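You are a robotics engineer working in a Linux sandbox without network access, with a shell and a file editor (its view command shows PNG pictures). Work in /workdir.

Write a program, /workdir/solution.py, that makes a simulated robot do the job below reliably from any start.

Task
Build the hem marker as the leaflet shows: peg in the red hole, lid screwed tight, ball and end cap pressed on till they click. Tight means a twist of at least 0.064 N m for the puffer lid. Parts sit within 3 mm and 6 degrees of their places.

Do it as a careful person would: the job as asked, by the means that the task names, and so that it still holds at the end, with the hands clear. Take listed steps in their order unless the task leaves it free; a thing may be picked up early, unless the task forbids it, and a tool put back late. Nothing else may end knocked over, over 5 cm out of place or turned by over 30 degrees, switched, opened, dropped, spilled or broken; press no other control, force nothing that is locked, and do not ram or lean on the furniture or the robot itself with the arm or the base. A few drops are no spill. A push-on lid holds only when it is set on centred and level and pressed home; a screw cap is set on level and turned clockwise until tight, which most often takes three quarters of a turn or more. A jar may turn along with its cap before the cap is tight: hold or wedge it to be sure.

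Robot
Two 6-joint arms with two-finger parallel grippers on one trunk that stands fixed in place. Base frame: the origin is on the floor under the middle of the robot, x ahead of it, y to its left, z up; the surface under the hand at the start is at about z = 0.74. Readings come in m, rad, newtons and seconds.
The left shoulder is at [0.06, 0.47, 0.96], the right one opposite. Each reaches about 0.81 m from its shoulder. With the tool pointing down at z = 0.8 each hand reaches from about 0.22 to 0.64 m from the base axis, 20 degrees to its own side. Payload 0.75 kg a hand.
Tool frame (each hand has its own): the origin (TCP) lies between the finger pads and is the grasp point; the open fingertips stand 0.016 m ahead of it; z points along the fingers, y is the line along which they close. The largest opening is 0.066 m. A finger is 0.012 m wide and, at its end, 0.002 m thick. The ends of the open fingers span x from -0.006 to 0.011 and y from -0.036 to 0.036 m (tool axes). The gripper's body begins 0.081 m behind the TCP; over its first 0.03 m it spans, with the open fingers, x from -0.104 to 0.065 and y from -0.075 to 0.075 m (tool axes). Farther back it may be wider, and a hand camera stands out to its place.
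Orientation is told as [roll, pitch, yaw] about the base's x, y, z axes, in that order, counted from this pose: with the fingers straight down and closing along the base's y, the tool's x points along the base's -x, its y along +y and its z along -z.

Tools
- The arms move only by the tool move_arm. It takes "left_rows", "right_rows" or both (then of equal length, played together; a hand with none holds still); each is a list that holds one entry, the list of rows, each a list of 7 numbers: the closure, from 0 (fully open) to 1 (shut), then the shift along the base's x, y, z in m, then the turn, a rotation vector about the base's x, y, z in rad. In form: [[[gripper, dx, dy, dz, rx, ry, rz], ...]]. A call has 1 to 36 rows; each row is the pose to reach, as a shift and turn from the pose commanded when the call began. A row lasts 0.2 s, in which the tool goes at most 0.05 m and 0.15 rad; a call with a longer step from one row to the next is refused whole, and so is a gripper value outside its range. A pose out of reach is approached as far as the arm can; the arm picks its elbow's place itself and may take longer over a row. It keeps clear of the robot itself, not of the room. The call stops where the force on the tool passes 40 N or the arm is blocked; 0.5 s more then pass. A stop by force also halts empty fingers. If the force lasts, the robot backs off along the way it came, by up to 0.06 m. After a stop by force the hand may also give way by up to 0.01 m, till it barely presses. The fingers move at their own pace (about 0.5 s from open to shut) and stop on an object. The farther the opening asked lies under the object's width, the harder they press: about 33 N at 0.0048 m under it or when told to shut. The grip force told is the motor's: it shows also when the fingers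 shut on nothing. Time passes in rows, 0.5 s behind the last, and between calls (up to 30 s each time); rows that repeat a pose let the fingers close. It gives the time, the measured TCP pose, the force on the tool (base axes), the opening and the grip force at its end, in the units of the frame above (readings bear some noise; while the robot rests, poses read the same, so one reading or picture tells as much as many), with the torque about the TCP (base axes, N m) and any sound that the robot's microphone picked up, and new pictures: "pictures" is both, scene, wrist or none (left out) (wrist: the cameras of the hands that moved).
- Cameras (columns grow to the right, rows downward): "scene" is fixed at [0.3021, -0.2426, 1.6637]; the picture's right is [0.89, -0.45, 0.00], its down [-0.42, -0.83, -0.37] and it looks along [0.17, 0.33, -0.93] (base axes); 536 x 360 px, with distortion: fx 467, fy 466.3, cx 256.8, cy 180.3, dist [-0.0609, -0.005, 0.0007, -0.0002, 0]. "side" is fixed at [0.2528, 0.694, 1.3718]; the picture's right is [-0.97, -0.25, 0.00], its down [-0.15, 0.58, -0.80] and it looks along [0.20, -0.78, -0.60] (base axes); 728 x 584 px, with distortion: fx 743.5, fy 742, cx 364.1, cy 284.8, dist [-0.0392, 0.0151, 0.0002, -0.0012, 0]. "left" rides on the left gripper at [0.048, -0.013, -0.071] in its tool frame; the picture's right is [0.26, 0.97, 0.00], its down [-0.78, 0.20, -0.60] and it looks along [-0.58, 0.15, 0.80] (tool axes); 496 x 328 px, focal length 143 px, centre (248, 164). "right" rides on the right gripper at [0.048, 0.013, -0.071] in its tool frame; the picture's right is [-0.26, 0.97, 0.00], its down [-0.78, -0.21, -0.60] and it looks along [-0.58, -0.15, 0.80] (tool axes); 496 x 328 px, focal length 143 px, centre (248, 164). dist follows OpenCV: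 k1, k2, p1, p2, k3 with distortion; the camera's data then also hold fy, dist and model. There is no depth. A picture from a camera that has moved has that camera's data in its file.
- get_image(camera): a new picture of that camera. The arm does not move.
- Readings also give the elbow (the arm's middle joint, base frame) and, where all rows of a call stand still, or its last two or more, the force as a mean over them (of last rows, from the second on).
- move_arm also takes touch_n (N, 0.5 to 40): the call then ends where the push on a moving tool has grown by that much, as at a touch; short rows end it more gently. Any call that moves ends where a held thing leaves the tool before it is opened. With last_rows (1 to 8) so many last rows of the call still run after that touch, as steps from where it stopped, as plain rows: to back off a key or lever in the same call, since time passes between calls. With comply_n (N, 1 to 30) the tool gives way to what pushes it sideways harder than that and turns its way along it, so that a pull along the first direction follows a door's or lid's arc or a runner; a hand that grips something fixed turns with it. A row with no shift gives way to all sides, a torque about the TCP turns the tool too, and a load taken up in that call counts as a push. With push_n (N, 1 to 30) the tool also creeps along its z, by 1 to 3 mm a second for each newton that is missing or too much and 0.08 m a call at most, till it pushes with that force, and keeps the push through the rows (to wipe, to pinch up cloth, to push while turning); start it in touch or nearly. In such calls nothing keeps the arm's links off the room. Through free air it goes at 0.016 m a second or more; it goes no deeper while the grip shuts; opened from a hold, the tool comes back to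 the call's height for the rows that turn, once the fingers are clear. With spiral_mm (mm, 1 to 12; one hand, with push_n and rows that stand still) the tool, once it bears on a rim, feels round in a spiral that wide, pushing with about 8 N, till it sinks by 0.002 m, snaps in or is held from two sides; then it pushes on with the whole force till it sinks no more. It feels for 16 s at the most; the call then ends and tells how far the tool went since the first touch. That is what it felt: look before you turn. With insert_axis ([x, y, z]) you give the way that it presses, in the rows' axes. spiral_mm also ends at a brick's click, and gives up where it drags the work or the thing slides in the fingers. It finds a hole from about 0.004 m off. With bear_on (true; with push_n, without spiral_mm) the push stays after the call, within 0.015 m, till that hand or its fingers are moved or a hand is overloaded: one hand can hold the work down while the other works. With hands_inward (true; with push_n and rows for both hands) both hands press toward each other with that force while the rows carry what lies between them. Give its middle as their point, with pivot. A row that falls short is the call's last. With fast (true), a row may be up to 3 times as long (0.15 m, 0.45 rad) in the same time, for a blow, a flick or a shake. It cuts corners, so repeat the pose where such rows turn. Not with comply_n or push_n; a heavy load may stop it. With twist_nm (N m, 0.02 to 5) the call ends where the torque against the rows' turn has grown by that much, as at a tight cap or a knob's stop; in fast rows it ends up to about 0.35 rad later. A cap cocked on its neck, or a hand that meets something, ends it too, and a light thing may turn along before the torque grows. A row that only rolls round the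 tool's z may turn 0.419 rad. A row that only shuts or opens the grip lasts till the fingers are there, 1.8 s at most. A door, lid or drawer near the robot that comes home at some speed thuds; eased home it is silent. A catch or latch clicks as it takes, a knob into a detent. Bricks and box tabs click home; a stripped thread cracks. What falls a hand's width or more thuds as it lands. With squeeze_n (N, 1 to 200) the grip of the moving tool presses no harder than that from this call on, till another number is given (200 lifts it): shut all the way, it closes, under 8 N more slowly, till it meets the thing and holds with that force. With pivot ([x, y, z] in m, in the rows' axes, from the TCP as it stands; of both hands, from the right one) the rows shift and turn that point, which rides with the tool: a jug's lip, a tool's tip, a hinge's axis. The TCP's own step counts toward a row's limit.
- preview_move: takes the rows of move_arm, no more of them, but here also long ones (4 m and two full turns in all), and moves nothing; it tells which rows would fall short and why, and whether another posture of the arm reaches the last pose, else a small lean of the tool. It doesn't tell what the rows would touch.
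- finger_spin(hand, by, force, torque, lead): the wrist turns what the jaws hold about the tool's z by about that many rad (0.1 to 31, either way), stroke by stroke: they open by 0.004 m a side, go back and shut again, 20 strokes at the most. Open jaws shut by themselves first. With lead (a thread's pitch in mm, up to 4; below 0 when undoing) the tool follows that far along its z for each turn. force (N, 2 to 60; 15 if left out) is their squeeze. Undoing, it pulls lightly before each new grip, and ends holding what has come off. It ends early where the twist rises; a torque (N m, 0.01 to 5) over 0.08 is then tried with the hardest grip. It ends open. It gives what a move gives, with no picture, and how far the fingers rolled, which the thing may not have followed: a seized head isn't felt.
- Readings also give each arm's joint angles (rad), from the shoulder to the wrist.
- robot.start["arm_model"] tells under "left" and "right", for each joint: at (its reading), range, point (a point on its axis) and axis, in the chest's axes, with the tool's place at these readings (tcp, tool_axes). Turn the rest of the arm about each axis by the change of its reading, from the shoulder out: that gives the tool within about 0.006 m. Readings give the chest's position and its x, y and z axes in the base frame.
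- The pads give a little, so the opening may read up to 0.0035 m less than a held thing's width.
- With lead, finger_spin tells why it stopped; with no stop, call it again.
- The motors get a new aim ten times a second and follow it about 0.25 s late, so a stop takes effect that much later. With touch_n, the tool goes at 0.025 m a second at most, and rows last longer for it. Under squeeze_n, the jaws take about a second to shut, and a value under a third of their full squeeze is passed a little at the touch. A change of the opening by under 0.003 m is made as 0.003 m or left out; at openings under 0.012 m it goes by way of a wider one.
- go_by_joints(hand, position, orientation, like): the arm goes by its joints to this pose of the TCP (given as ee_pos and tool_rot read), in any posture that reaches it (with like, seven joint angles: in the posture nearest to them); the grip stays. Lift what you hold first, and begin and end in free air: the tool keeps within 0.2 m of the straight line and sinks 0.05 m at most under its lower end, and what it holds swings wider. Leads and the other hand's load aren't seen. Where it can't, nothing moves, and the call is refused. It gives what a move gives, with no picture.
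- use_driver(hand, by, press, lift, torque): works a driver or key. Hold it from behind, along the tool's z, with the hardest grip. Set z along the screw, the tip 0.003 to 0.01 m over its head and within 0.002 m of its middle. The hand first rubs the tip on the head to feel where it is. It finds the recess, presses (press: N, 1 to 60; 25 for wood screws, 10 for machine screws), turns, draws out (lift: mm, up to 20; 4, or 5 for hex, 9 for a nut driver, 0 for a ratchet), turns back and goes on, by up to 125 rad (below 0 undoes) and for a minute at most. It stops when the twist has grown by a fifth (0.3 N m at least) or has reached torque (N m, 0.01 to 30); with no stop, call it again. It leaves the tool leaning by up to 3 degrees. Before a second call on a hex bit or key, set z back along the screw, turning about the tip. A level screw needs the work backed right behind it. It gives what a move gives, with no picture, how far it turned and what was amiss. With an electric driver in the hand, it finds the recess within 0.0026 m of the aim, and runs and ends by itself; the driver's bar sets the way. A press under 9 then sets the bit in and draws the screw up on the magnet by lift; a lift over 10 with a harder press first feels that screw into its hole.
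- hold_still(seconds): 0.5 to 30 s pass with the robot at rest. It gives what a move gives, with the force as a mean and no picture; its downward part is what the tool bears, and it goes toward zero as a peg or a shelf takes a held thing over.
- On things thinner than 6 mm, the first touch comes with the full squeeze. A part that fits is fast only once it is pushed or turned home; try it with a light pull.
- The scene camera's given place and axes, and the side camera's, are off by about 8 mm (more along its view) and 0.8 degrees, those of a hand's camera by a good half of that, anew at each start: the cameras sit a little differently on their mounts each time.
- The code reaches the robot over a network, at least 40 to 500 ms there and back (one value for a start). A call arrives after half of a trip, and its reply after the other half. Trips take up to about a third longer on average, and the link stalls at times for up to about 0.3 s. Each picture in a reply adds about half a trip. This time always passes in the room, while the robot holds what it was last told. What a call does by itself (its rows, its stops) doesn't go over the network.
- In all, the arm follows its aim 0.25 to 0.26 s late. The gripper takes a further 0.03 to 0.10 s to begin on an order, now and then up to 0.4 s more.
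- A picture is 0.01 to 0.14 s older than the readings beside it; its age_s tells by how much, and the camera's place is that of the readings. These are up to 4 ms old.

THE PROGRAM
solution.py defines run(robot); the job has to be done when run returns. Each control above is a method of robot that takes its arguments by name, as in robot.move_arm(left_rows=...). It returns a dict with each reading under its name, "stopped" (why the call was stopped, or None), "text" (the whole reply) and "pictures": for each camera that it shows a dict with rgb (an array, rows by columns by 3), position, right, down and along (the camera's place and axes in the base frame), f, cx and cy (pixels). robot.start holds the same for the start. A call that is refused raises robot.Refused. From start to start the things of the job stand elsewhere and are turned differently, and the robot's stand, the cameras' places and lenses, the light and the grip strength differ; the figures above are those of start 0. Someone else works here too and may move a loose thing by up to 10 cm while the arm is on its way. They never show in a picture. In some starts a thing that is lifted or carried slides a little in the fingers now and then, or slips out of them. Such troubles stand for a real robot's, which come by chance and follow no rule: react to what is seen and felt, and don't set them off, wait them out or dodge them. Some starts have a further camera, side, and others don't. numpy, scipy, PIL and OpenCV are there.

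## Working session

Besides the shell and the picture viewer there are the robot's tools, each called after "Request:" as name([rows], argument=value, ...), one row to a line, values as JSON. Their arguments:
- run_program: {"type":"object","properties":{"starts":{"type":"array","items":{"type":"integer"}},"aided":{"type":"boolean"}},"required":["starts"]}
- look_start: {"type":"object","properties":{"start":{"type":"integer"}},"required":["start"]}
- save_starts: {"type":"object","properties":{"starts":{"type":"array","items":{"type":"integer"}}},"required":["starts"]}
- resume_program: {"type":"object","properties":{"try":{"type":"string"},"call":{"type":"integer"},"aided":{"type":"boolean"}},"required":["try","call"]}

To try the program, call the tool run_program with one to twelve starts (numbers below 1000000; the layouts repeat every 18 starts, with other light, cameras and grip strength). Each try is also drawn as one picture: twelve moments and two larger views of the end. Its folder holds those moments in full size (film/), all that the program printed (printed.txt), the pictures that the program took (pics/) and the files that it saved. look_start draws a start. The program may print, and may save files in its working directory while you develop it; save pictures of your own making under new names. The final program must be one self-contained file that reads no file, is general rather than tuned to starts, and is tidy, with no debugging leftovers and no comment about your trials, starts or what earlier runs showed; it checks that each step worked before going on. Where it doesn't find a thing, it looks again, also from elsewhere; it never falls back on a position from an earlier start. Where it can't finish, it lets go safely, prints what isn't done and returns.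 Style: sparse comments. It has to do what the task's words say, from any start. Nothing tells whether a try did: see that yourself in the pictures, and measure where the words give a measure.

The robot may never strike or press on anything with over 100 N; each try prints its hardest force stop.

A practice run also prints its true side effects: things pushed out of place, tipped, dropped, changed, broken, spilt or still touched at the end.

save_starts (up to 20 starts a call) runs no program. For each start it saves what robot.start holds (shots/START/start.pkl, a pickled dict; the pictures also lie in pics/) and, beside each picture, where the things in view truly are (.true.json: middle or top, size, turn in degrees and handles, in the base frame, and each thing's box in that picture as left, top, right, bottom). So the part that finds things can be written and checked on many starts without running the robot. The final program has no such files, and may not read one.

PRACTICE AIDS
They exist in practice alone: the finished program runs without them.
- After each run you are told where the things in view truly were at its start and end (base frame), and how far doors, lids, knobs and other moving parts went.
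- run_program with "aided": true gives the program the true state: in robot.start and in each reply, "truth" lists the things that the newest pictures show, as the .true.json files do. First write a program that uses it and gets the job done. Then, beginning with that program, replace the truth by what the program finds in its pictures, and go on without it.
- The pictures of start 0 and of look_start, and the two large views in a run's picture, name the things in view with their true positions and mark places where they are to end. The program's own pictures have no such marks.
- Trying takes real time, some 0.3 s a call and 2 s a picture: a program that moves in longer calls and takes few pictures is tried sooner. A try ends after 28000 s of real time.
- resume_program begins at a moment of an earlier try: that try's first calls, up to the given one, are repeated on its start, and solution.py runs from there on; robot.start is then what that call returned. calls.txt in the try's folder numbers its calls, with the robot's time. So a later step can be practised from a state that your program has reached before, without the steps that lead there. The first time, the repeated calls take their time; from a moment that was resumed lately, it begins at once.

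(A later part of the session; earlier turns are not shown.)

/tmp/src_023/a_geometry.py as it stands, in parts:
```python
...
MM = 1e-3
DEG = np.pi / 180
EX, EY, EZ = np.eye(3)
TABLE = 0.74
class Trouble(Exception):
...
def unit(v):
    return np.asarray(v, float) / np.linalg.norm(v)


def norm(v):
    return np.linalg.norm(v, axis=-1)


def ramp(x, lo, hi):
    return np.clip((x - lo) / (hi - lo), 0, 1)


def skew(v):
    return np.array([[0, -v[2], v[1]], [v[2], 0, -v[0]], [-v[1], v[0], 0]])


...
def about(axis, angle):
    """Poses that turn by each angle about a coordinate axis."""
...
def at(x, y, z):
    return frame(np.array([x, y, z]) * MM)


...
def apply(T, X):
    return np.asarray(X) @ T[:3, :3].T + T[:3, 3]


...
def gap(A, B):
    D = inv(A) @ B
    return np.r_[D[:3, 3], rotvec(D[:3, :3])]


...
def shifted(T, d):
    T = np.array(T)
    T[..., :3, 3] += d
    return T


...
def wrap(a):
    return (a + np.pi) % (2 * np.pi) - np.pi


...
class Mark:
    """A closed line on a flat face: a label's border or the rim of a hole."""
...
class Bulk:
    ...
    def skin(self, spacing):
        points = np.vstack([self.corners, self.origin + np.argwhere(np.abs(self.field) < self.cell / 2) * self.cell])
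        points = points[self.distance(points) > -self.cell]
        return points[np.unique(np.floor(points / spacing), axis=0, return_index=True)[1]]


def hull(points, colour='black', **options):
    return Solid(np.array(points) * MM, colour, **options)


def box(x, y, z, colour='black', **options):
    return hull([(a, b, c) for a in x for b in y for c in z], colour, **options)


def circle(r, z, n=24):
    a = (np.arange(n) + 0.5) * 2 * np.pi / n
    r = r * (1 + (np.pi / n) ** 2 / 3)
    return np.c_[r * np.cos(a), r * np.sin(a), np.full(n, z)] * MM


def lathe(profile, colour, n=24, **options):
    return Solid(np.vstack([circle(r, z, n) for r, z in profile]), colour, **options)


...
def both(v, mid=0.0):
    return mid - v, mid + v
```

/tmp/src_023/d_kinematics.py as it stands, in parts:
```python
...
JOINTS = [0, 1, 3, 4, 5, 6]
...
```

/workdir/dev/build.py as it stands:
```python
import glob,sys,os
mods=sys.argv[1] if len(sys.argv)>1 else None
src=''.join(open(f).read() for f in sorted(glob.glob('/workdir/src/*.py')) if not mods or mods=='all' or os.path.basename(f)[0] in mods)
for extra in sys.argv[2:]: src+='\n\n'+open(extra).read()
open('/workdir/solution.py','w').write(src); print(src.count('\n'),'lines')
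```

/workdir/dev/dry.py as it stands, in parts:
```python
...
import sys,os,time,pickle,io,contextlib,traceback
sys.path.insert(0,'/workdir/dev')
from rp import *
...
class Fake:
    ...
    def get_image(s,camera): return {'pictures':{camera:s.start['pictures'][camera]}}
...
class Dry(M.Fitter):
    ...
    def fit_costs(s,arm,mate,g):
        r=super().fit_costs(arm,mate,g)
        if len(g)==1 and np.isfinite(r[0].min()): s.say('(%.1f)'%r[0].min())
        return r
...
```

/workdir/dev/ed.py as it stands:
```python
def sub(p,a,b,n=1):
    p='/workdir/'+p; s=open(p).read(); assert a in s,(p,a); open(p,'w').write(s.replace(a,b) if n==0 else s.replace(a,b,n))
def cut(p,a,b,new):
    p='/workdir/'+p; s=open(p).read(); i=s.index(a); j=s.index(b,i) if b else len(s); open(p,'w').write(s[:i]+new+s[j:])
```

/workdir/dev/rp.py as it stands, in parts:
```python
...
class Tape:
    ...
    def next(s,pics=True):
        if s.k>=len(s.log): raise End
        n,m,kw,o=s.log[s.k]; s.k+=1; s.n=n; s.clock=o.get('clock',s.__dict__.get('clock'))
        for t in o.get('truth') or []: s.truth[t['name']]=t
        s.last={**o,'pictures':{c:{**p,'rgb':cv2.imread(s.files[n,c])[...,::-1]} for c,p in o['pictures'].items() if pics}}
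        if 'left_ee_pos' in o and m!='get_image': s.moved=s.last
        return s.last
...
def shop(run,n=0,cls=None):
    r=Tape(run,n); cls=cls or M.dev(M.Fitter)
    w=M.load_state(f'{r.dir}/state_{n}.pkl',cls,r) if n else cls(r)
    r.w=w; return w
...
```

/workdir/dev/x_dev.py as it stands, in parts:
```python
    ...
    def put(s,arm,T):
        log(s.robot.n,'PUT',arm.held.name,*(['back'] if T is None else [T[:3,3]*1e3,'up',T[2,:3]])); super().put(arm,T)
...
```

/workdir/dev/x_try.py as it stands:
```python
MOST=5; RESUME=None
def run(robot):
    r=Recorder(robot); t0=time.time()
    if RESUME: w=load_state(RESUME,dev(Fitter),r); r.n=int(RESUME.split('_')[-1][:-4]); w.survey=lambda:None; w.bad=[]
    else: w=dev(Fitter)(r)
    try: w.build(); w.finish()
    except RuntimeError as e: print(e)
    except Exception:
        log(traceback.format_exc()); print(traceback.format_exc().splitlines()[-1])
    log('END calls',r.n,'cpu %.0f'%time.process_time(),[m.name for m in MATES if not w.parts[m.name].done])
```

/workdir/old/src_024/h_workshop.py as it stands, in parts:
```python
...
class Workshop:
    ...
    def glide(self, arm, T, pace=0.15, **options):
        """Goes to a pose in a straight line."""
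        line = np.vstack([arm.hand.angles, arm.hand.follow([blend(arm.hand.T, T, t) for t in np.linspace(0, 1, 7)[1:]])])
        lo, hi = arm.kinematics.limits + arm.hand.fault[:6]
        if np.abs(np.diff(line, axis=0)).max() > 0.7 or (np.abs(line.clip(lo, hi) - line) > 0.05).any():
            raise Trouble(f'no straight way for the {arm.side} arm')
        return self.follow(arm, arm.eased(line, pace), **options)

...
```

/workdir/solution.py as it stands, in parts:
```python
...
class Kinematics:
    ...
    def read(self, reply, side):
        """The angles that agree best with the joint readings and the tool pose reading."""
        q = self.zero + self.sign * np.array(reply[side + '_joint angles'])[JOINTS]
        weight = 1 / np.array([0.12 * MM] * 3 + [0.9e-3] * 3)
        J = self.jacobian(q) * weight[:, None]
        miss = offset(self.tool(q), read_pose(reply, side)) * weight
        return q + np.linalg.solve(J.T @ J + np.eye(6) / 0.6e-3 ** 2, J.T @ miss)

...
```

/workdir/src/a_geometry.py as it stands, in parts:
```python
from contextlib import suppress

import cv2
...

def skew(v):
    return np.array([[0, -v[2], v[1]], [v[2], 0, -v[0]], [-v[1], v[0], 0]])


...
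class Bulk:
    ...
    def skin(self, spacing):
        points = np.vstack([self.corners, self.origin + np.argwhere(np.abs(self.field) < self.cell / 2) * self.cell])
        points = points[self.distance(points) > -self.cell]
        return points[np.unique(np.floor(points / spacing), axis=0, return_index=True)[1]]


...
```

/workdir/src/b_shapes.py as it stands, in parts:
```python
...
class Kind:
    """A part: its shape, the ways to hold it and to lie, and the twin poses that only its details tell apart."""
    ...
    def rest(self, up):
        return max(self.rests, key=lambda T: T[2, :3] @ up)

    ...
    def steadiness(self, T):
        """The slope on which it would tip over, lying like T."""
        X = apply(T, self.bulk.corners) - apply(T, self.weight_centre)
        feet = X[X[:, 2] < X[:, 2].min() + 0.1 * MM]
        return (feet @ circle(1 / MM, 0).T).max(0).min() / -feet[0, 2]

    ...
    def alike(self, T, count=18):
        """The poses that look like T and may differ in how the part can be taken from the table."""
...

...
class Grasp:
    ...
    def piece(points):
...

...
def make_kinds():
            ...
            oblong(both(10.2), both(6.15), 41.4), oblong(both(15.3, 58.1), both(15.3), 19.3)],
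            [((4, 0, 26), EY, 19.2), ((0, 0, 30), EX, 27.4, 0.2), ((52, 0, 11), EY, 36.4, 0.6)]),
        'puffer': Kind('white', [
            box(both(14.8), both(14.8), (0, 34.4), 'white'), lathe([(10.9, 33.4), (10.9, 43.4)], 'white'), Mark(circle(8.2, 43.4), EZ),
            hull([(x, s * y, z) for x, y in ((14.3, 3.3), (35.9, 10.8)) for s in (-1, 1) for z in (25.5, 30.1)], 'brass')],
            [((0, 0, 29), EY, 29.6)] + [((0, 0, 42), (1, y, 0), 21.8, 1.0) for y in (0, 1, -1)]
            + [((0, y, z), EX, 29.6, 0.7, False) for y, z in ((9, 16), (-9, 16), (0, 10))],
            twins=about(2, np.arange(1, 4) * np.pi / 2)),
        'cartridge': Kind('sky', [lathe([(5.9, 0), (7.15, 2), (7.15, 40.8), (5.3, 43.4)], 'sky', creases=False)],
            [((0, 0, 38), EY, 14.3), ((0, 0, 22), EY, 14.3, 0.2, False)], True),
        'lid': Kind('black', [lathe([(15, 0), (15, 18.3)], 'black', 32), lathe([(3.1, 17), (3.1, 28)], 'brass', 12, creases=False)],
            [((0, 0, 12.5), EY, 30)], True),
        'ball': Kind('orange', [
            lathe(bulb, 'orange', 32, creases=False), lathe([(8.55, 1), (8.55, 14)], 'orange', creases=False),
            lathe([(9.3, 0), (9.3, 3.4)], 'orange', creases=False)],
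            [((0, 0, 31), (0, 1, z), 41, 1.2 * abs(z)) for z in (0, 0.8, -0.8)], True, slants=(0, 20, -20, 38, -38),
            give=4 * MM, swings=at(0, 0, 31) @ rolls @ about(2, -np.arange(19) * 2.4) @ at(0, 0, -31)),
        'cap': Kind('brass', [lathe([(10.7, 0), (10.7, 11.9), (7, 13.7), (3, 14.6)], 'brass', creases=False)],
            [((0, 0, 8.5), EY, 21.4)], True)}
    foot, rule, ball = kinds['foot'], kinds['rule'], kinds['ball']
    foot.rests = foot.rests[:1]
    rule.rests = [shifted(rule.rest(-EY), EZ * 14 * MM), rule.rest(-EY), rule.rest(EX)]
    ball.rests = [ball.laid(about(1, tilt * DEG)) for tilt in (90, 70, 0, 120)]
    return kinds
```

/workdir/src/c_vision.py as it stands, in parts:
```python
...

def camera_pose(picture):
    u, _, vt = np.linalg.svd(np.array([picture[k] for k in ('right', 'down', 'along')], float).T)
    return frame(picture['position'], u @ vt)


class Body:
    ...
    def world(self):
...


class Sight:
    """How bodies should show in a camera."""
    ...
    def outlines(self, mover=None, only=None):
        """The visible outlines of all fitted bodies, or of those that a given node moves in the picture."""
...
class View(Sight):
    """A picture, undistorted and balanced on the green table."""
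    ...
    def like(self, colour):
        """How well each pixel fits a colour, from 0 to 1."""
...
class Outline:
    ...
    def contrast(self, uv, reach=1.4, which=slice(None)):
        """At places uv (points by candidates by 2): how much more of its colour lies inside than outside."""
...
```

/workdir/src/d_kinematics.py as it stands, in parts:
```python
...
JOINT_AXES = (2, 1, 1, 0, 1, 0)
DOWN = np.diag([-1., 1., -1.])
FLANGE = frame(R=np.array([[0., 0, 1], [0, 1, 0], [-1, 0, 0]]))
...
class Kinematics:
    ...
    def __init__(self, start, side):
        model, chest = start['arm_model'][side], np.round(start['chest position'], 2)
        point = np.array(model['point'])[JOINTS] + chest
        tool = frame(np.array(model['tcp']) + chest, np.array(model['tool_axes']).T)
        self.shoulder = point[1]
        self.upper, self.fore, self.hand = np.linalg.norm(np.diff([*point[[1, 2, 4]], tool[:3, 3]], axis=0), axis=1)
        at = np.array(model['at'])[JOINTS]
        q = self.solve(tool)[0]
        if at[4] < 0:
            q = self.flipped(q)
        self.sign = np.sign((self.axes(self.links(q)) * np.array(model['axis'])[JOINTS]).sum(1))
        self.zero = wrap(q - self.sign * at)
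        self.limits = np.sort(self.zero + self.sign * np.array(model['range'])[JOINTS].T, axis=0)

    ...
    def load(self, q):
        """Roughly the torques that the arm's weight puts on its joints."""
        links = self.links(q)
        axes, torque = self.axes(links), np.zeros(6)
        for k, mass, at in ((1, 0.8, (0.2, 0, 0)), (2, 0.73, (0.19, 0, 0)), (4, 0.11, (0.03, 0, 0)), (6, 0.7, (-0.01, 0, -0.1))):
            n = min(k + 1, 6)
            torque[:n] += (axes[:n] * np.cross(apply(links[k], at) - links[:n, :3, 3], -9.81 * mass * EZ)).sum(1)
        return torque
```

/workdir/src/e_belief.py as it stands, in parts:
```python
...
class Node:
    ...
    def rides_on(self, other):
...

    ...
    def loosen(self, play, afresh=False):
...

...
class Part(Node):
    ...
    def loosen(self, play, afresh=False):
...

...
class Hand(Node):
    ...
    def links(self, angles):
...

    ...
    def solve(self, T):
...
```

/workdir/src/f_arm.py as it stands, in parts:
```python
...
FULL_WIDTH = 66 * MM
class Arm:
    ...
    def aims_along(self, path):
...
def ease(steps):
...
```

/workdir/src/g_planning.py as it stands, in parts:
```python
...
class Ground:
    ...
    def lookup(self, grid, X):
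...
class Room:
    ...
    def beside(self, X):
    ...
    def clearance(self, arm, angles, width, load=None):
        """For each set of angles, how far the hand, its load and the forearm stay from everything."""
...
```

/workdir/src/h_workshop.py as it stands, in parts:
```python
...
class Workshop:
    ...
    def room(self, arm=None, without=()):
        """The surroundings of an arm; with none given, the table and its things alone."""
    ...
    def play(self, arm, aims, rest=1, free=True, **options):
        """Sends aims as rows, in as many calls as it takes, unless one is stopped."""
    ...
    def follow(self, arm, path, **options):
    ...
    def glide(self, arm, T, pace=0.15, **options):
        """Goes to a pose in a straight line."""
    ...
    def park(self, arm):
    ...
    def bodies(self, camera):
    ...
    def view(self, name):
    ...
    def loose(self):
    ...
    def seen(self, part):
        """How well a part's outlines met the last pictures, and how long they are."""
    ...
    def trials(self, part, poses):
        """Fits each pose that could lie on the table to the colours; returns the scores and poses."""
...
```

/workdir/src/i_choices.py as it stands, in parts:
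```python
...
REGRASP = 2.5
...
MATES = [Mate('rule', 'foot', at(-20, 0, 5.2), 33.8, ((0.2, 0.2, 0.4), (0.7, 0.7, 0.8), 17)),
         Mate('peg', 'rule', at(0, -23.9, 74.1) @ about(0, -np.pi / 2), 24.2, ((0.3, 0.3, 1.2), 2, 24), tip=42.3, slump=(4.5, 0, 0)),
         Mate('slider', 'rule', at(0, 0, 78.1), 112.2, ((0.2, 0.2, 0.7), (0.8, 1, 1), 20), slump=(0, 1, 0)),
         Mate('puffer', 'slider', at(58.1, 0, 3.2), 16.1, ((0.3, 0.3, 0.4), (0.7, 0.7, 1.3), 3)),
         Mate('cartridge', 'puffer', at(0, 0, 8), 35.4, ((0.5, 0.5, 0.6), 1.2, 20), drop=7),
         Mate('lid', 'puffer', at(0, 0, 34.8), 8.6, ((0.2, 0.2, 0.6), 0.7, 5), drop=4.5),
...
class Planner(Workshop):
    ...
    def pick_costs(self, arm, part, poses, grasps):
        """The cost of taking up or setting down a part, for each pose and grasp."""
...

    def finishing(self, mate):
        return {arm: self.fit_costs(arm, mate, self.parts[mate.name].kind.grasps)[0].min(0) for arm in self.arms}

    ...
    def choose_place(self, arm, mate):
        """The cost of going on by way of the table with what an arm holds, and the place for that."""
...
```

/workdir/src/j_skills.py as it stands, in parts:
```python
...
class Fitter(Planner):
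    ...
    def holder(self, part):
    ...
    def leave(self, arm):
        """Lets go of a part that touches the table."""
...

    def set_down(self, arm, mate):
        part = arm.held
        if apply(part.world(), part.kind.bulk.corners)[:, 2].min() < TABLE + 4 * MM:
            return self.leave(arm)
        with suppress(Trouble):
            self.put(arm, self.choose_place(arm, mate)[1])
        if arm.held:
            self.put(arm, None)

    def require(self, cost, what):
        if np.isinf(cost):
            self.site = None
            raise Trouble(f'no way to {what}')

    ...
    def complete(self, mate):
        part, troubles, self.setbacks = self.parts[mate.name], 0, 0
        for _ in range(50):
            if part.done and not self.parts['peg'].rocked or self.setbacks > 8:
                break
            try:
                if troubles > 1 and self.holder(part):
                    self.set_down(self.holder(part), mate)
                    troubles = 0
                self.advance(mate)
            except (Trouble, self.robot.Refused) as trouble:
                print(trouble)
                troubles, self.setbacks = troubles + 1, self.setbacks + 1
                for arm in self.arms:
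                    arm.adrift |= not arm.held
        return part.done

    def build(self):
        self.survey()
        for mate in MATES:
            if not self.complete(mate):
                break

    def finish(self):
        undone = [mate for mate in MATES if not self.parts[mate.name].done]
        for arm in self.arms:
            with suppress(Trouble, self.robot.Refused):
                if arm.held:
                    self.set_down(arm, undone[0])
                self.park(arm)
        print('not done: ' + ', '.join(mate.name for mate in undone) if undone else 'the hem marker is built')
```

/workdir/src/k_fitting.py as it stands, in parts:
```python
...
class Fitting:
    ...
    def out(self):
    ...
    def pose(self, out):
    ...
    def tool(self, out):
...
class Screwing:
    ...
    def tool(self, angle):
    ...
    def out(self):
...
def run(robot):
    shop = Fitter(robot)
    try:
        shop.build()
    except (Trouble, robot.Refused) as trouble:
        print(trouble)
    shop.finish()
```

```bash
cd /workdir && cp -r src old/src_026 && awk 'length($0)>125 {print FILENAME":"FNR": "$0}' src/*.py; cat dev/ed.py; python3 -m pyflakes --version 2>/dev/null; python3 -m black --version 2>/dev/null
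```

```text
src/a_geometry.py:201:         self.field = ((distance_transform_edt(~inside) - distance_transform_edt(inside) + inside - 0.25) * cell).astype(np.float32)
src/b_shapes.py:8:     def __init__(self, colour, shape, holds=(), round_=False, cell=1.6 * MM, slants=(0,), twins=(), give=0.0, swings=np.eye(4)[None]):
src/b_shapes.py:100:             hull([(x, y * w, z) for y in (-1, 1) for x, w, z in ((50, 17, -76), (50, 17, -86), (18, 4, -90), (18, 4, -100))])]
src/b_shapes.py:136:             hull([(x, y, z) for y in both(195) for x, z in ((10, 0), (193, 0), (193, 255))], 'white', outlined=False)], cell=6 * MM),
src/b_shapes.py:138:             hull(plate, 'navy'), box(both(60.2), both(40.2), (3.2, 14.1), 'navy'), box(both(14.9, -20), both(11), (14.1, 39), 'navy'),
src/b_shapes.py:142:             box(both(18), both(60), (0, 3), 'wood'), box(both(18), (-55, -43), (3, 14), 'wood'), box(both(18), (43, 55), (3, 14), 'wood')], cell=2 * MM),
src/b_shapes.py:152:             box(both(13.7), both(9.6), (0, 41.4)), box(both(18.2, 58.1), both(18.2), (0, 19.3)), box((12.7, 41), both(5), (0.2, 15)),
src/b_shapes.py:156:             box(both(14.8), both(14.8), (0, 34.4), 'white'), lathe([(10.9, 33.4), (10.9, 43.4)], 'white'), Mark(circle(8.2, 43.4), EZ),
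src/b_shapes.py:163:         'lid': Kind('black', [lathe([(15, 0), (15, 18.3)], 'black', 32), lathe([(3.1, 17), (3.1, 28)], 'brass', 12, creases=False)],
src/c_vision.py:65:             screens += [(body, piece, inv(T), apply(T, piece.centre) - eye) for piece in body.shape if isinstance(piece, Solid)]
src/c_vision.py:69:             if not body.fitted or only and body.node not in only or mover and body.node.rides_on(mover) == self.camera.rides_on(mover):
src/c_vision.py:120:                 'brass': lambda: np.maximum(ramp(a, -0.06, 0.1) * ramp(a, 0.6, 0.45) * ramp(b, -0.15, -0.45), 0.7 * self.glare),
src/c_vision.py:123:                 'white': lambda: np.maximum(ramp(np.hypot(a, b) - 0.25 * l.clip(0.1), 0.11, 0.03) * ramp(l, -0.5, -0.15), 0.7 * self.glare),
src/c_vision.py:125:                 'void': lambda: ramp(cv2.medianBlur((l * 60 + 160).clip(0, 255).astype(np.uint8), 21) / 60 - 160 / 60 - l, 0.08, 0.4),
src/c_vision.py:193:         fit = self.weight[pick] @ self.contrast(self.uv[pick, None] + shifts, 1.0 + 0.6 * step, pick) / self.weight[pick].sum()
src/d_kinematics.py:87:         for k, mass, at in ((1, 0.8, (0.2, 0, 0)), (2, 0.73, (0.19, 0, 0)), (4, 0.11, (0.03, 0, 0)), (6, 0.7, (-0.01, 0, -0.1))):
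src/e_belief.py:95:         self.loosen(self.play(shift, twist, self.world()[:3, :3], apply(self.world(), EZ * height * MM)) * np.sqrt(1 - keep ** 2))
src/f_arm.py:99:             found += [Body(shape, self.hand, links[k], False, 4 * MM) for shape, k in ((PALM.shape, 6), (FOREARM.shape, 2), (UPPER_ARM, 1))]
src/f_arm.py:112:         risk = np.max([ramp(reach, 0.575, 0.587), ramp(q[..., 4], 0.24, 0.16), ramp(q[..., 4], 1.93, 2.03), ramp(spare, 0.06, 0.02)], axis=0)
src/g_planning.py:21:             return cv2.morphologyEx((self.seen(view, view.like(colour)) > 0.5).astype(np.uint8), cv2.MORPH_OPEN, np.ones((5, 5)))
src/g_planning.py:28:         self.top = cv2.fillConvexPoly(np.zeros(label.shape, np.uint8), cv2.convexHull(cv2.findNonZero(self.green.astype(np.uint8))), 1) > 0
src/g_planning.py:89:         return np.where(least > 0.5 * MM, cost + 1.5 * ramp(least, 9 * MM, 3 * MM) ** 2 + caution * ramp(least, 3.3 * MM, 0.5 * MM), np.inf)
src/g_planning.py:101:         mixed = ends[0] + (ends[1] - ends[0]) * rng.uniform(0, 1, (30, 6)) + rng.uniform([-.4, -.7, 0, 0, 0, 0], [.4, 0, .6, 0, .3, 0], (30, 6))
src/g_planning.py:103:         stops = stops[(stops > arm.kinematics.limits[0] + 0.1).all(1) & (stops < arm.kinematics.limits[1] - 0.1).all(1) & (stops[:, 4] < 1.95)]
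src/g_planning.py:118:                 if (self.clearance(arm, angles, width, load) < (room - 2.5 * MM + 0.12 * gone).min(1).clip(max=10 * MM)).any():
src/h_workshop.py:123:         return View(self.robot.get_image(camera=name)['pictures'][name], self.cameras[name], self.bodies(self.cameras[name]), table)
src/h_workshop.py:133:         lost = [part for part in self.loose() if part.known and self.seen(part)[0] < 0.55 and self.seen(part)[1] > part.kind.bulk.radius * 600]
src/h_workshop.py:240:                 if not (part.known or arm.held) and self.room().clearance(arm, arm.hand.solve(T[None])[0], FULL_WIDTH) > 0.01:
src/h_workshop.py:252:             (0.36, 0.17, 0.93, -0.3, 0.0), (0.47, 0.24, 0.9, -1.5, 0.3), (0.42, 0.1, 0.9, 0.5, 0.1), (0.42, 0.12, 0.9, -2.2, -0.3))]
src/h_workshop.py:278:         _, label, stats, _ = cv2.connectedComponentsWithStats(cv2.morphologyEx(paper.astype(np.uint8), cv2.MORPH_CLOSE, np.ones((3, 3))))
src/h_workshop.py:342:             afloat = apply(T, kind.bulk.corners)[:, 2].min() > TABLE + 9 * MM and beside > 9 * MM and self.parts['rest'].known
src/h_workshop.py:343:             if self.ground.lookup(self.ground.inset, middle) > 6 * MM and room.beside(middle) > 0 and beside > -8 * MM and not afloat:
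src/h_workshop.py:370:                 poses = [T for view in self.views for rest in rests for _, T in self.guesses(view, part.kind, rest)[:3 + 2 // len(rests)]]
src/h_workshop.py:372:                 tried += [(score - handicap * bool(tried), T) for score, T in self.trials(part, poses + [before] * (not tried))]
src/i_choices.py:23:          Mate('peg', 'rule', at(0, -23.9, 74.1) @ about(0, -np.pi / 2), 24.2, ((0.3, 0.3, 1.2), 2, 24), tip=42.3, slump=(4.5, 0, 0)),
src/i_choices.py:63:         ways = [last @ G, last @ G @ at(0, 0, -40), host @ mate.pose(mate.depth + 0.02) @ G, host @ mate.pose(mate.depth / 2 + mate.drop) @ G]
src/i_choices.py:70:         arm, costs, spins = min(((arm, *self.fit_costs(arm, mate, grasps)) for arm in self.arms), key=lambda option: option[1].min())
src/i_choices.py:96:         skin = part.kind.skin[np.unique(np.floor(apply(poses[0], part.kind.skin)[:, :2] / 0.02), axis=0, return_index=True)[1]]
src/i_choices.py:109:             use = np.nonzero(room > 0.012)[0][:max(12000 // (len(kind.alike(rest)) * len(kind.grasps)), 14) * min(1 + self.setbacks, 3)]
src/i_choices.py:111:                 found.append((np.array([kind.alike(T) for T in poses[use]]), ramp(room[use], 0.03, 0.012) + ramp(kind.steadiness(rest), 0.5, 0.1)))
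src/i_choices.py:119:         handle = {arm: np.vstack([self.pick_costs(arm, part, groups, part.kind.grasps).min(1) for groups, _ in places]) for arm in self.arms}
src/i_choices.py:121:             value = REGRASP + np.concatenate([cost for _, cost in places]) + np.min([(handle[arm] + fits[arm]).min(1) for arm in self.arms], axis=0)
src/i_choices.py:123:         return list(zip([groups for groups, _ in places], np.split(value, np.cumsum([len(cost) for _, cost in places])))), fits
src/i_choices.py:156:                 grasps = [g for g in part.kind.grasps if ((ups @ g.T[:3, 2] < -0.45) & (np.abs(ups @ g.T[:3, 1]) < 0.2)).any()][::3]
src/i_choices.py:157:                 picks = np.array([self.pick_costs(arm, part, part.kind.alike(part.world(), 9), grasps).min(0) for arm in self.arms])
src/i_choices.py:171:         riders = Room(self.ground, [(p.kind.bulk, p.world()) for p in self.parts.values() if p is not foot and p.rides_on(foot)])
src/i_choices.py:188:         cost[i, j] = cost[j, i] = np.where(least >= min(room[0], 7 * MM), 1.5 + 0.5 * effort.min(1) + ramp(least, 0.016, 0.007), np.inf)
src/i_choices.py:195:         poses = shifted(about(2, rng.uniform(0, 2 * np.pi, 9000)), foot.world()[:3, 3] + rng.normal(size=(9000, 3)) * rng.uniform(0.01, 0.12, (9000, 1)) * (1, 1, 0))
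src/i_choices.py:197:         poses = poses[np.sort(np.unique(np.floor(poses[:, :2, [0, 3]].reshape(-1, 4) / (0.25, 0.025, 0.25, 0.025)), axis=0, return_index=True)[1])]
src/i_choices.py:204:             guess = 0.4 * total + np.min([5 * ramp(norm((cup - arm.kinematics.shoulder)[:, :2]), 0.59, 0.69) + 5 * ramp(np.abs(wrap(yaw - mid * DEG)), 0.3, 1.6)
src/i_choices.py:206:             guess += sum(1.5 * ramp(norm((cup - part.centre())[:, :2]), 0.13, 0.06) for part in self.loose() if part is not foot)
src/i_choices.py:239:             outlines = [o for a in self.arms for o in Sight(self.lenses[a.side], a.camera, self.bodies(a.camera)).outlines(only=(part, host))]
src/j_skills.py:114:         up = rest[2, :3] if not part.kind.round or abs(rest[2, 2]) > 0.99 else np.r_[unit(T[2, :2]) * -rest[2, 0], rest[2, 2]]
src/k_fitting.py:40:         poses = [shifted(blend(hand.T, self.tool(now), onto), self.way() * (now - out) * along) for onto, along in zip(ramp(k, 0, 4), ease(rows))]
src/k_fitting.py:42:         circle = np.c_[np.cos(phase), np.sin(phase)] @ self.part.world()[:3, :2].T * radius * np.sin(np.pi * k / rows)[:, None]
src/k_fitting.py:117:         part.loosen(part.play((0.4, 0.4, 1.5 + min(span, 5)), mate.play[1], axes, apply(part.world(), EZ * mate.play[2] * MM)), afresh=True)
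src/k_fitting.py:130:         return self.out() < self.mate.depth - 2.5 * MM and norm(gap(self.tool(self.out()) @ self.part.T, self.part.world())[:3]) < 8 * MM
def sub(p,a,b,n=1):
    p='/workdir/'+p; s=open(p).read(); assert a in s,(p,a); open(p,'w').write(s.replace(a,b) if n==0 else s.replace(a,b,n))
def cut(p,a,b,new):
    p='/workdir/'+p; s=open(p).read(); i=s.index(a); j=s.index(b,i) if b else len(s); open(p,'w').write(s[:i]+new+s[j:])
```

```bash
cd /workdir && python3 dev/build.py all dev/x_rec.py dev/x_dev.py dev/x_try.py && head -30 dev/dry.py | cut -c1-200; (cd dev && python3 dry.py 3 12 > /tmp/dry_before.txt 2>&1); cut -c1-200 /tmp/dry_before.txt | head -30
cat > /tmp/wrap.py <<'EOF'
import sys; sys.path.insert(0,'/workdir/dev')
from ed import *
A='src/a_geometry.py'
sub(A,"from contextlib import suppress\n",'''"""Builds the hem marker: rule, peg, slider, puffer, cartridge, lid, ball and end cap, in the leaflet's order.

Models of the parts are fitted to the pictures together with the faults of the arms and cameras. One hand fits each
part while the other watches, and each step is checked by sight, sound or twist before the next begins.
"""
from contextlib import suppress
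''')
sub(A,"        self.field = ((distance_transform_edt(~inside) - distance_transform_edt(inside) + inside - 0.25) * cell).astype(np.float32)",
"        steps = distance_transform_edt(~inside) - distance_transform_edt(inside) + inside - 0.25\n        self.field = (steps * cell).astype(np.float32)")
B='src/b_shapes.py'
sub(B,"slants=(0,), twins=(), give=0.0, swings=np.eye(4)[None]):","slants=(0,), twins=(), give=0.0,\n                 swings=np.eye(4)[None]):")
sub(B,"            hull([(x, y * w, z) for y in (-1, 1) for x, w, z in ((50, 17, -76),","            hull([(x, y * w, z) for y in (-1, 1)\n                  for x, w, z in ((50, 17, -76),")
sub(B,"'white', outlined=False)], cell=6 * MM),","'white', outlined=False)],\n            cell=6 * MM),")
sub(B,"(3.2, 14.1), 'navy'), box(both(14.9, -20), both(11), (14.1, 39), 'navy'),","(3.2, 14.1), 'navy'),\n            box(both(14.9, -20), both(11), (14.1, 39), 'navy'),")
sub(B,"(3, 14), 'wood'), box(both(18), (43, 55), (3, 14), 'wood')], cell=2 * MM),","(3, 14), 'wood'),\n            box(both(18), (43, 55), (3, 14), 'wood')], cell=2 * MM),")
sub(B,"(0, 19.3)), box((12.7, 41), both(5), (0.2, 15)),","(0, 19.3)),\n            box((12.7, 41), both(5), (0.2, 15)),")
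sub(B,"(10.9, 43.4)], 'white'), Mark(circle(8.2, 43.4), EZ),","(10.9, 43.4)], 'white'),\n            Mark(circle(8.2, 43.4), EZ),")
sub(B,"'lid': Kind('black', [lathe(","'lid': Kind('black', [\n            lathe(")
sub(B,"'cartridge': Kind('sky', [lathe(","'cartridge': Kind('sky', [\n            lathe(")
sub(B,"'cap': Kind('brass', [lathe(","'cap': Kind('brass', [\n            lathe(")
C='src/c_vision.py'
sub(C,"apply(T, piece.centre) - eye) for piece in body.shape if isinstance(piece, Solid)]","apply(T, piece.centre) - eye)\n                        for piece in body.shape if isinstance(piece, Solid)]")
sub(C,"            if not body.fitted or only and body.node not in only or mover and body.node.rides_on(mover) == self.camera.rides_on(mover):",
"            still = mover and body.node.rides_on(mover) == self.camera.rides_on(mover)\n            if still or not body.fitted or only and body.node not in only:")
sub(C,"* ramp(b, -0.15, -0.45), 0.7 * self.glare),","* ramp(b, -0.15, -0.45),\n                                            0.7 * self.glare),")
sub(C,"* ramp(l, -0.5, -0.15), 0.7 * self.glare),","* ramp(l, -0.5, -0.15),\n                                            0.7 * self.glare),")
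sub(C,"ramp(cv2.medianBlur((l * 60 + 160).clip(0, 255).astype(np.uint8), 21) / 60 - 160 / 60 - l, 0.08, 0.4),","ramp(backdrop(l) - l, 0.08, 0.4),")
sub(C,"def camera_pose(picture):","def backdrop(light):\n    return (cv2.medianBlur((light * 60 + 160).clip(0, 255).astype(np.uint8), 21) - 160.0) / 60\n\n\ndef camera_pose(picture):")
sub(C,"        fit = self.weight[pick] @ self.contrast(self.uv[pick, None] + shifts, 1.0 + 0.6 * step, pick) / self.weight[pick].sum()",
"        contrast = self.contrast(self.uv[pick, None] + shifts, 1.0 + 0.6 * step, pick)\n        fit = self.weight[pick] @ contrast / self.weight[pick].sum()")
D='src/d_kinematics.py'
sub(D,"        for k, mass, at in ((1, 0.8, (0.2, 0, 0)), (2, 0.73, (0.19, 0, 0)), (4, 0.11, (0.03, 0, 0)), (6, 0.7, (-0.01, 0, -0.1))):","        for k, mass, centre in MASSES:")
sub(D,"apply(links[k], at)","apply(links[k], centre)")
sub(D,"DOWN = np.diag","MASSES = ((1, 0.8, (0.2, 0, 0)), (2, 0.73, (0.19, 0, 0)), (4, 0.11, (0.03, 0, 0)), (6, 0.7, (-0.01, 0, -0.1)))\nDOWN = np.diag")
sub(D,"        at = np.array(model['at'])[JOINTS]","        readings = np.array(model['at'])[JOINTS]")
sub(D,"if at[4] < 0:","if readings[4] < 0:")
sub(D,"self.sign * at)","self.sign * readings)")
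E='src/e_belief.py'
sub(E,"        self.loosen(self.play(shift, twist, self.world()[:3, :3], apply(self.world(), EZ * height * MM)) * np.sqrt(1 - keep ** 2))",
"        play = self.play(shift, twist, self.world()[:3, :3], apply(self.world(), EZ * height * MM))\n        self.loosen(play * np.sqrt(1 - keep ** 2))")
F='src/f_arm.py'
sub(F,"False, 4 * MM) for shape, k in","False, 4 * MM)\n                      for shape, k in")
sub(F,"ramp(q[..., 4], 1.93, 2.03), ramp(spare, 0.06, 0.02)], axis=0)","ramp(q[..., 4], 1.93, 2.03),\n                       ramp(spare, 0.06, 0.02)], axis=0)")
G='src/g_planning.py'
sub(G,"            return cv2.morphologyEx((self.seen(view, view.like(colour)) > 0.5).astype(np.uint8), cv2.MORPH_OPEN, np.ones((5, 5)))",
"            mask = (self.seen(view, view.like(colour)) > 0.5).astype(np.uint8)\n            return cv2.morphologyEx(mask, cv2.MORPH_OPEN, np.ones((5, 5)))")
sub(G,"        self.top = cv2.fillConvexPoly(np.zeros(label.shape, np.uint8), cv2.convexHull(cv2.findNonZero(self.green.astype(np.uint8))), 1) > 0",
"        rim = cv2.convexHull(cv2.findNonZero(self.green.astype(np.uint8)))\n        self.top = cv2.fillConvexPoly(np.zeros(label.shape, np.uint8), rim, 1) > 0")
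sub(G,"        return np.where(least > 0.5 * MM, cost + 1.5 * ramp(least, 9 * MM, 3 * MM) ** 2 + caution * ramp(least, 3.3 * MM, 0.5 * MM), np.inf)",
"        cost = cost + 1.5 * ramp(least, 9 * MM, 3 * MM) ** 2 + caution * ramp(least, 3.3 * MM, 0.5 * MM)\n        return np.where(least > 0.5 * MM, cost, np.inf)")
sub(G,"rng.uniform(0, 1, (30, 6)) + rng.uniform([-.4, -.7, 0, 0, 0, 0], [.4, 0, .6, 0, .3, 0], (30, 6))","rng.uniform(0, 1, (30, 6))\n        mixed += rng.uniform([-0.4, -0.7, 0, 0, 0, 0], [0.4, 0, 0.6, 0, 0.3, 0], (30, 6))")
sub(G,"        stops = stops[(stops > arm.kinematics.limits[0] + 0.1).all(1) & (stops < arm.kinematics.limits[1] - 0.1).all(1) & (stops[:, 4] < 1.95)]",
"        lo, hi = arm.kinematics.limits\n        stops = stops[((stops > lo + 0.1) & (stops < hi - 0.1)).all(1) & (stops[:, 4] < 1.95)]")
sub(G,"                if (self.clearance(arm, angles, width, load) < (room - 2.5 * MM + 0.12 * gone).min(1).clip(max=10 * MM)).any():",
"                needed = (room - 2.5 * MM + 0.12 * gone).min(1).clip(max=10 * MM)\n                if (self.clearance(arm, angles, width, load) < needed).any():")
H='src/h_workshop.py'
sub(H,"        return View(self.robot.get_image(camera=name)['pictures'][name], self.cameras[name], self.bodies(self.cameras[name]), table)",
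"        camera = self.cameras[name]\n        return View(self.robot.get_image(camera=name)['pictures'][name], camera, self.bodies(camera), table)")
sub(H,"        lost = [part for part in self.loose() if part.known and self.seen(part)[0] < 0.55 and self.seen(part)[1] > part.kind.bulk.radius * 600]",
"        lost = [part for part in self.loose()\n                if part.known and self.seen(part)[0] < 0.55 and self.seen(part)[1] > part.kind.bulk.radius * 600]")
sub(H,"                if not (part.known or arm.held) and self.room().clearance(arm, arm.hand.solve(T[None])[0], FULL_WIDTH) > 0.01:\n",
"                if part.known or arm.held:\n                    break\n                if self.room().clearance(arm, arm.hand.solve(T[None])[0], FULL_WIDTH) > 0.01:\n")
sub(H,"(0.47, 0.24, 0.9, -1.5, 0.3), (0.42, 0.1","(0.47, 0.24, 0.9, -1.5, 0.3),\n            (0.42, 0.1")
sub(H,"""        _, label, stats, _ = cv2.connectedComponentsWithStats(cv2.morphologyEx(paper.astype(np.uint8), cv2.MORPH_CLOSE, np.ones((3, 3))))
        if len(stats) < 2:
            raise Trouble('the leaflet is not in view')
""","""        paper = cv2.morphologyEx(paper.astype(np.uint8), cv2.MORPH_CLOSE, np.ones((3, 3)))
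        _, label, stats, _ = cv2.connectedComponentsWithStats(paper)
        if len(stats) < 2:
            return
""")
sub(H,"""            afloat = apply(T, kind.bulk.corners)[:, 2].min() > TABLE + 9 * MM and beside > 9 * MM and self.parts['rest'].known
            if self.ground.lookup(self.ground.inset, middle) > 6 * MM and room.beside(middle) > 0 and beside > -8 * MM and not afloat:
""","""            afloat = self.parts['rest'].known and min(apply(T, kind.bulk.corners)[:, 2].min() - TABLE, beside) > 9 * MM
            clear = room.beside(middle) > 0 and beside > -8 * MM
            if clear and not afloat and self.ground.lookup(self.ground.inset, middle) > 6 * MM:
""")
sub(H,"for view in self.views for rest in rests for _, T in self.guesses","for view in self.views for rest in rests\n                         for _, T in self.guesses")
sub(H,"                tried += [(score - handicap * bool(tried), T) for score, T in self.trials(part, poses + [before] * (not tried))]",
"                scored = self.trials(part, poses if tried else poses + [before])\n                tried += [(score - handicap * bool(tried), T) for score, T in scored]")
I='src/i_choices.py'
sub(I,"2, 24), tip=42.3, slump","2, 24),\n              tip=42.3, slump")
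sub(I,"last @ G @ at(0, 0, -40), host @ mate.pose(mate.depth + 0.02) @ G, host","last @ G @ at(0, 0, -40), host @ mate.pose(mate.depth + 0.02) @ G,\n                host")
sub(I,"        arm, costs, spins = min(((arm, *self.fit_costs(arm, mate, grasps)) for arm in self.arms), key=lambda option: option[1].min())",
"        options = [(arm, *self.fit_costs(arm, mate, grasps)) for arm in self.arms]\n        arm, costs, spins = min(options, key=lambda option: option[1].min())")
sub(I,"        skin = part.kind.skin[np.unique(np.floor(apply(poses[0], part.kind.skin)[:, :2] / 0.02), axis=0, return_index=True)[1]]",
"        skin = part.kind.skin[thinned(apply(poses[0], part.kind.skin)[:, :2], 0.02)]")
sub(A,"        return points[np.unique(np.floor(points / spacing), axis=0, return_index=True)[1]]","        return points[thinned(points, spacing)]")
sub(A,"def skew(v):","def thinned(points, spacing):\n    \"\"\"The indices of one point for each cell of a grid.\"\"\"\n    return np.unique(np.floor(points / spacing), axis=0, return_index=True)[1]\n\n\ndef skew(v):")
sub(I,"        poses = poses[np.sort(np.unique(np.floor(poses[:, :2, [0, 3]].reshape(-1, 4) / (0.25, 0.025, 0.25, 0.025)), axis=0, return_index=True)[1])]",
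"        poses = poses[np.sort(thinned(poses[:, :2, [0, 3]].reshape(-1, 4), (0.25, 0.025, 0.25, 0.025)))]")
sub(I,"""            use = np.nonzero(room > 0.012)[0][:max(12000 // (len(kind.alike(rest)) * len(kind.grasps)), 14) * min(1 + self.setbacks, 3)]
            if len(use):
                found.append((np.array([kind.alike(T) for T in poses[use]]), ramp(room[use], 0.03, 0.012) + ramp(kind.steadiness(rest), 0.5, 0.1)))
""","""            count = max(12000 // (len(kind.alike(rest)) * len(kind.grasps)), 14) * min(1 + self.setbacks, 3)
            use = np.nonzero(room > 0.012)[0][:count]
            if len(use):
                cost = ramp(room[use], 0.03, 0.012) + ramp(kind.steadiness(rest), 0.5, 0.1)
                found.append((np.array([kind.alike(T) for T in poses[use]]), cost))
""")
cut(I,"        handle = {arm: np.vstack([self.pick_costs(arm, part, groups","    def finishing","""        groups, costs = zip(*places)
        handle = {arm: np.vstack([self.pick_costs(arm, part, poses, part.kind.grasps).min(1) for poses in groups])
                  for arm in self.arms}
        for _ in range(3):
            value = REGRASP + np.concatenate(costs) + np.min([(handle[arm] + fits[arm]).min(1) for arm in self.arms], axis=0)
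            fits = {arm: np.minimum(fits[arm], (handle[arm] + value[:, None]).min(0)) for arm in self.arms}
        return list(zip(groups, np.split(value, np.cumsum([len(cost) for cost in costs])))), fits

""")
sub(I,"                grasps = [g for g in part.kind.grasps if ((ups","                grasps = [g for g in part.kind.grasps\n                          if ((ups")
sub(I,"                picks = np.array([self.pick_costs(arm, part, part.kind.alike(part.world(), 9), grasps).min(0) for arm in self.arms])",
"                poses = part.kind.alike(part.world(), 9)\n                picks = np.array([self.pick_costs(arm, part, poses, grasps).min(0) for arm in self.arms])")
sub(I,"for p in self.parts.values() if p is not foot and p.rides_on(foot)])","for p in self.parts.values()\n                                    if p is not foot and p.rides_on(foot)])")
sub(I,"        cost[i, j] = cost[j, i] = np.where(least >= min(room[0], 7 * MM), 1.5 + 0.5 * effort.min(1) + ramp(least, 0.016, 0.007), np.inf)",
"        passable = least >= min(room[0], 7 * MM)\n        cost[i, j] = cost[j, i] = np.where(passable, 1.5 + 0.5 * effort.min(1) + ramp(least, 0.016, 0.007), np.inf)")
sub(I,"        poses = shifted(about(2, rng.uniform(0, 2 * np.pi, 9000)), foot.world()[:3, 3] + rng.normal(size=(9000, 3)) * rng.uniform(0.01, 0.12, (9000, 1)) * (1, 1, 0))",
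"        poses = about(2, rng.uniform(0, 2 * np.pi, 9000))\n        shifts = rng.normal(size=(9000, 3)) * rng.uniform(0.01, 0.12, (9000, 1)) * (1, 1, 0)\n        poses = shifted(poses, foot.world()[:3, 3] + shifts)")
sub(I,"0.59, 0.69) + 5 * ramp(np.abs(wrap(yaw - mid * DEG)), 0.3, 1.6)\n","0.59, 0.69)\n                                          + 5 * ramp(np.abs(wrap(yaw - mid * DEG)), 0.3, 1.6)\n")
sub(I,"0.13, 0.06) for part in self.loose() if part is not foot)","0.13, 0.06)\n                         for part in self.loose() if part is not foot)")
sub(I,"            outlines = [o for a in self.arms for o in Sight(self.lenses[a.side], a.camera, self.bodies(a.camera)).outlines(only=(part, host))]",
"            sights = [Sight(self.lenses[a.side], a.camera, self.bodies(a.camera)) for a in self.arms]\n            outlines = [outline for sight in sights for outline in sight.outlines(only=(part, host))]")
J='src/j_skills.py'
sub(J,"        up = rest[2, :3] if not part.kind.round or abs(rest[2, 2]) > 0.99 else np.r_[unit(T[2, :2]) * -rest[2, 0], rest[2, 2]]",
"        rolls = part.kind.round and abs(rest[2, 2]) <= 0.99\n        up = np.r_[unit(T[2, :2]) * -rest[2, 0], rest[2, 2]] if rolls else rest[2, :3]")
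K='src/k_fitting.py'
sub(K,"* along) for onto, along in zip(ramp(k, 0, 4), ease(rows))]","* along)\n                 for onto, along in zip(ramp(k, 0, 4), ease(rows))]")
sub(K,"        circle = np.c_[np.cos(phase), np.sin(phase)] @ self.part.world()[:3, :2].T * radius * np.sin(np.pi * k / rows)[:, None]\n        aims = arm.aims_along(hand.follow(poses) + circle @",
"        radii = radius * np.sin(np.pi * k / rows)[:, None]\n        circling = radii * np.c_[np.cos(phase), np.sin(phase)] @ self.part.world()[:3, :2].T\n        aims = arm.aims_along(hand.follow(poses) + circling @")
sub(K,"        part.loosen(part.play((0.4, 0.4, 1.5 + min(span, 5)), mate.play[1], axes, apply(part.world(), EZ * mate.play[2] * MM)), afresh=True)",
"        pivot = apply(part.world(), EZ * mate.play[2] * MM)\n        part.loosen(part.play((0.4, 0.4, 1.5 + min(span, 5)), mate.play[1], axes, pivot), afresh=True)")
sub(K,"        return self.out() < self.mate.depth - 2.5 * MM and norm(gap(self.tool(self.out()) @ self.part.T, self.part.world())[:3]) < 8 * MM",
"        astray = norm(gap(self.pose(self.out()), self.part.world())[:3])\n        return self.out() < self.mate.depth - 2.5 * MM and astray < 8 * MM")
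EOF
python3 /tmp/wrap.py && awk 'length($0)>125 {print FILENAME":"FNR": "$0}' src/*.py
```

```text
2459 lines
"""dry run of the whole program on true layouts with an ideal arm: python3 dev/dry.py [-m] [-v] starts…   (-m: someone moves a part)"""
import sys,os,time,pickle,io,contextlib,traceback
sys.path.insert(0,'/workdir/dev')
from rp import *
from truth import truepose, shots_truth
class Fake:
    class Refused(Exception): pass
    def __init__(s,i): s.start=pickle.load(open(f'/workdir/shots/{i}/start.pkl','rb')); s.w=None; s.clock=0; s.n=0; s.rng=np.random.default_rng(i); s.truth={}; s.expect=0; s.pics=0
    def bind(s,w):
        s.w=w; s.q={a.side:a.hand.q.copy() for a in w.arms}; s.cmd={a.side:a.kinematics.tool(a.aim) for a in w.arms}; s.aim={a.side:a.aim for a in w.arms}; s.width={a.side:a.width for a in w.arms}
    def reply(s,text=''):
        o={'clock':s.clock,'stopped':None,'text':text,'pictures':{}}; s.n+=1; lid=s.w.parts['lid']
        tq=0.25 if lid.seat and lid.seat[0][2,3]<0.03481 else 0.05
        for a in s.w.arms:
            K,d=a.kinematics,a.side; T=K.tool(s.q[d]); j=np.zeros(7); j[JOINTS]=(s.q[d]-K.zero)*K.sign
            o.update({d+'_ee_pos':T[:3,3],d+'_tool_rot':told_pose(T)['orientation'],d+'_joint angles':j,d+'_width':s.width[d],d+'_wrist_force':[0,0,0],d+'_wrist_torque':[0,0,tq],d+'_grasp_force':0})
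        s.last=o; return o
    def move_arm(s,left_rows=None,right_rows=None,**kw):
        for a,rows in zip(s.w.arms,(left_rows,right_rows)):
            if rows:
                d=a.side; T0=last=s.cmd[d]; assert 1<=len(rows[0])<=36
                for r in np.array(rows[0]):
                    T=frame(T0[:3,3]+r[1:4],turn(r[4:])@T0[:3,:3]); o=offset(last,T); assert norm(o[:3])<=0.05 and norm(o[3:])<=0.15,o; last=T
                    s.aim[d]=s.aim[d]+wrap(a.kinematics.solve(T)[0]-s.aim[d]); lo,hi=a.band(s.q[d]); s.q[d]=np.clip(s.q[d],s.aim[d]-hi,s.aim[d]-lo); s.clock+=0.2
                s.cmd[d]=T; s.width[d]=0.066*(1-r[0]) if r[0]<1 else max(s.expect-0.001,0)
        return s.reply('click' if s.rng.random()<0.3 else '')
    def go_by_joints(s,hand,position,orientation,like):
        a=s.w.arms[hand=='right']; s.cmd[hand]=read_pose({'x_tool_rot':orientation,'x_ee_pos':position},'x'); s.aim[hand]=a.kinematics.zero+a.kinematics.sign*np.array(like)[JOINTS]
        return s.reply()
    def get_image(s,camera): return {'pictures':{camera:s.start['pictures'][camera]}}
3 OK foot 522,-13,-94 rul:R30 (2.4) peg:R48 put peg:R18 (0.9) sli:L60 (0.8) pokeR1 puf:L24 put puf:R48 (0.7) car:R36 (1.7) lid:R36 (0.3) turnR3.5/74 bal:R54 (0.4) cap:L48 (0.5) | calls 304 pics 135 28
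12 OK foot 541,113,11 foo:L48 >552,119,7 foo:L48 >533,125,9 foo:L48 >534,131,-14 foo:L0 >534,127,-42 foo:L0 >517,109,-81 rul:L6 (0.6) peg:L48 put peg:L18 (0.9) sli:L48 (0.4) pokeL0 !no way to take the
```

```bash
cd /workdir && cat > /tmp/e2.py <<'EOF'
import sys; sys.path.insert(0,'/workdir/dev')
from ed import *
J='src/j_skills.py'
cut(J,"    def set_down(self, arm, mate):","    def require",'''    def set_down(self, arm):
        part = arm.held
        if self.height(part) < 4 * MM:
            return self.leave(arm)
        with suppress(Trouble):
            self.put(arm, self.choose_place(arm, next(mate for mate in MATES if mate.name == part.name))[1])
        if arm.held:
            self.put(arm, None)

    def lower(self, arm):
        """Sinks until the held part touches something, and lets go there."""
        self.glide(arm, shifted(arm.hand.T, -EZ * self.height(arm.held)), free=False, touch_n=8)
        self.leave(arm)

    @staticmethod
    def height(part):
        return apply(part.world(), part.kind.bulk.corners)[:, 2].min() - TABLE

''')
sub(J,"self.set_down(self.holder(part), mate)","self.set_down(self.holder(part))")
sub(J,'''        undone = [mate for mate in MATES if not self.parts[mate.name].done]
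        for arm in self.arms:
            with suppress(Trouble, self.robot.Refused):
                if arm.held:
                    self.set_down(arm, undone[0])
                self.park(arm)
        print('not done: ' + ', '.join(mate.name for mate in undone) if undone else 'the hem marker is built')
''','''        for arm in self.arms:
            for put_away in (self.set_down, self.lower):
                with suppress(Trouble, self.robot.Refused):
                    if arm.held:
                        put_away(arm)
            with suppress(Trouble, self.robot.Refused):
                self.park(arm)
        undone = [mate.name for mate in MATES if not self.parts[mate.name].done]
        print('not done: ' + ', '.join(undone) if undone else 'the hem marker is built')
''')
sub('src/k_fitting.py',"        print(trouble)\n    shop.finish()","        print(trouble)\n    finally:\n        shop.finish()")
EOF
python3 /tmp/e2.py && grep -n "set_down" src/*.py dev/*.py | cut -c1-140; python3 dev/build.py all dev/x_rec.py dev/x_dev.py dev/x_try.py && (cd dev && python3 dry.py 3 12 > /tmp/dry_after.txt 2>&1); cat /tmp/dry_before.txt; cat /tmp/dry_after.txt
```

```text
src/j_skills.py:125:    def set_down(self, arm):
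src/j_skills.py:234:                    self.set_down(self.holder(part))
src/j_skills.py:252:            for put_away in (self.set_down, self.lower):
2541 lines
3 OK foot 522,-13,-94 rul:R30 (2.4) peg:R48 put peg:R18 (0.9) sli:L60 (0.8) pokeR1 puf:L24 put puf:R48 (0.7) car:R36 (1.7) lid:R36 (0.3) turnR3.5/74 bal:R54 (0.4) cap:L48 (0.5) | calls 304 pics 135 28s
12 OK foot 541,113,11 foo:L48 >552,119,7 foo:L48 >533,125,9 foo:L48 >534,131,-14 foo:L0 >534,127,-42 foo:L0 >517,109,-81 rul:L6 (0.6) peg:L48 put peg:L18 (0.9) sli:L48 (0.4) pokeL0 !no way to take the puffer! foo:L48 >507,194,-86 foo:L48 >523,264,-102 foo:L48 >488,272,-102 foo:L48 >436,288,-144 puf:L48 (0.4) car:R24 put car:L36 (1.0) !the cartridge is not home! lid:L36 (0.2) turnL1.7/105 bal:R50 put bal:L12 (0.1) cap:L12 (0.1) | calls 396 pics 169 70s
3 OK foot 522,-13,-94 rul:R30 (2.4) peg:R48 put peg:R18 (0.9) sli:L60 (0.8) pokeR1 puf:L24 put puf:R48 (0.7) car:R36 (1.7) lid:R36 (0.3) turnR3.5/74 bal:R54 (0.4) cap:L48 (0.5) | calls 304 pics 135 32s
12 OK foot 541,113,11 foo:L48 >552,119,7 foo:L48 >533,125,9 foo:L48 >534,131,-14 foo:L0 >534,127,-42 foo:L0 >517,109,-81 rul:L6 (0.6) peg:L48 put peg:L18 (0.9) sli:L48 (0.4) pokeL0 !no way to take the puffer! foo:L48 >507,194,-86 foo:L48 >523,264,-102 foo:L48 >488,272,-102 foo:L48 >436,288,-144 puf:L48 (0.4) car:R24 put car:L36 (1.0) !the cartridge is not home! lid:L36 (0.2) turnL1.7/105 bal:R50 put bal:L12 (0.1) cap:L12 (0.1) | calls 396 pics 169 76s
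```

```bash
cd /workdir && python3 dev/build.py all && python3 -c "import ast;ast.parse(open('solution.py').read())" && grep -n -E "open\(|pickle|truth|imwrite" solution.py; cp solution.py old/solution_final_a.py
```

```text
2422 lines
```

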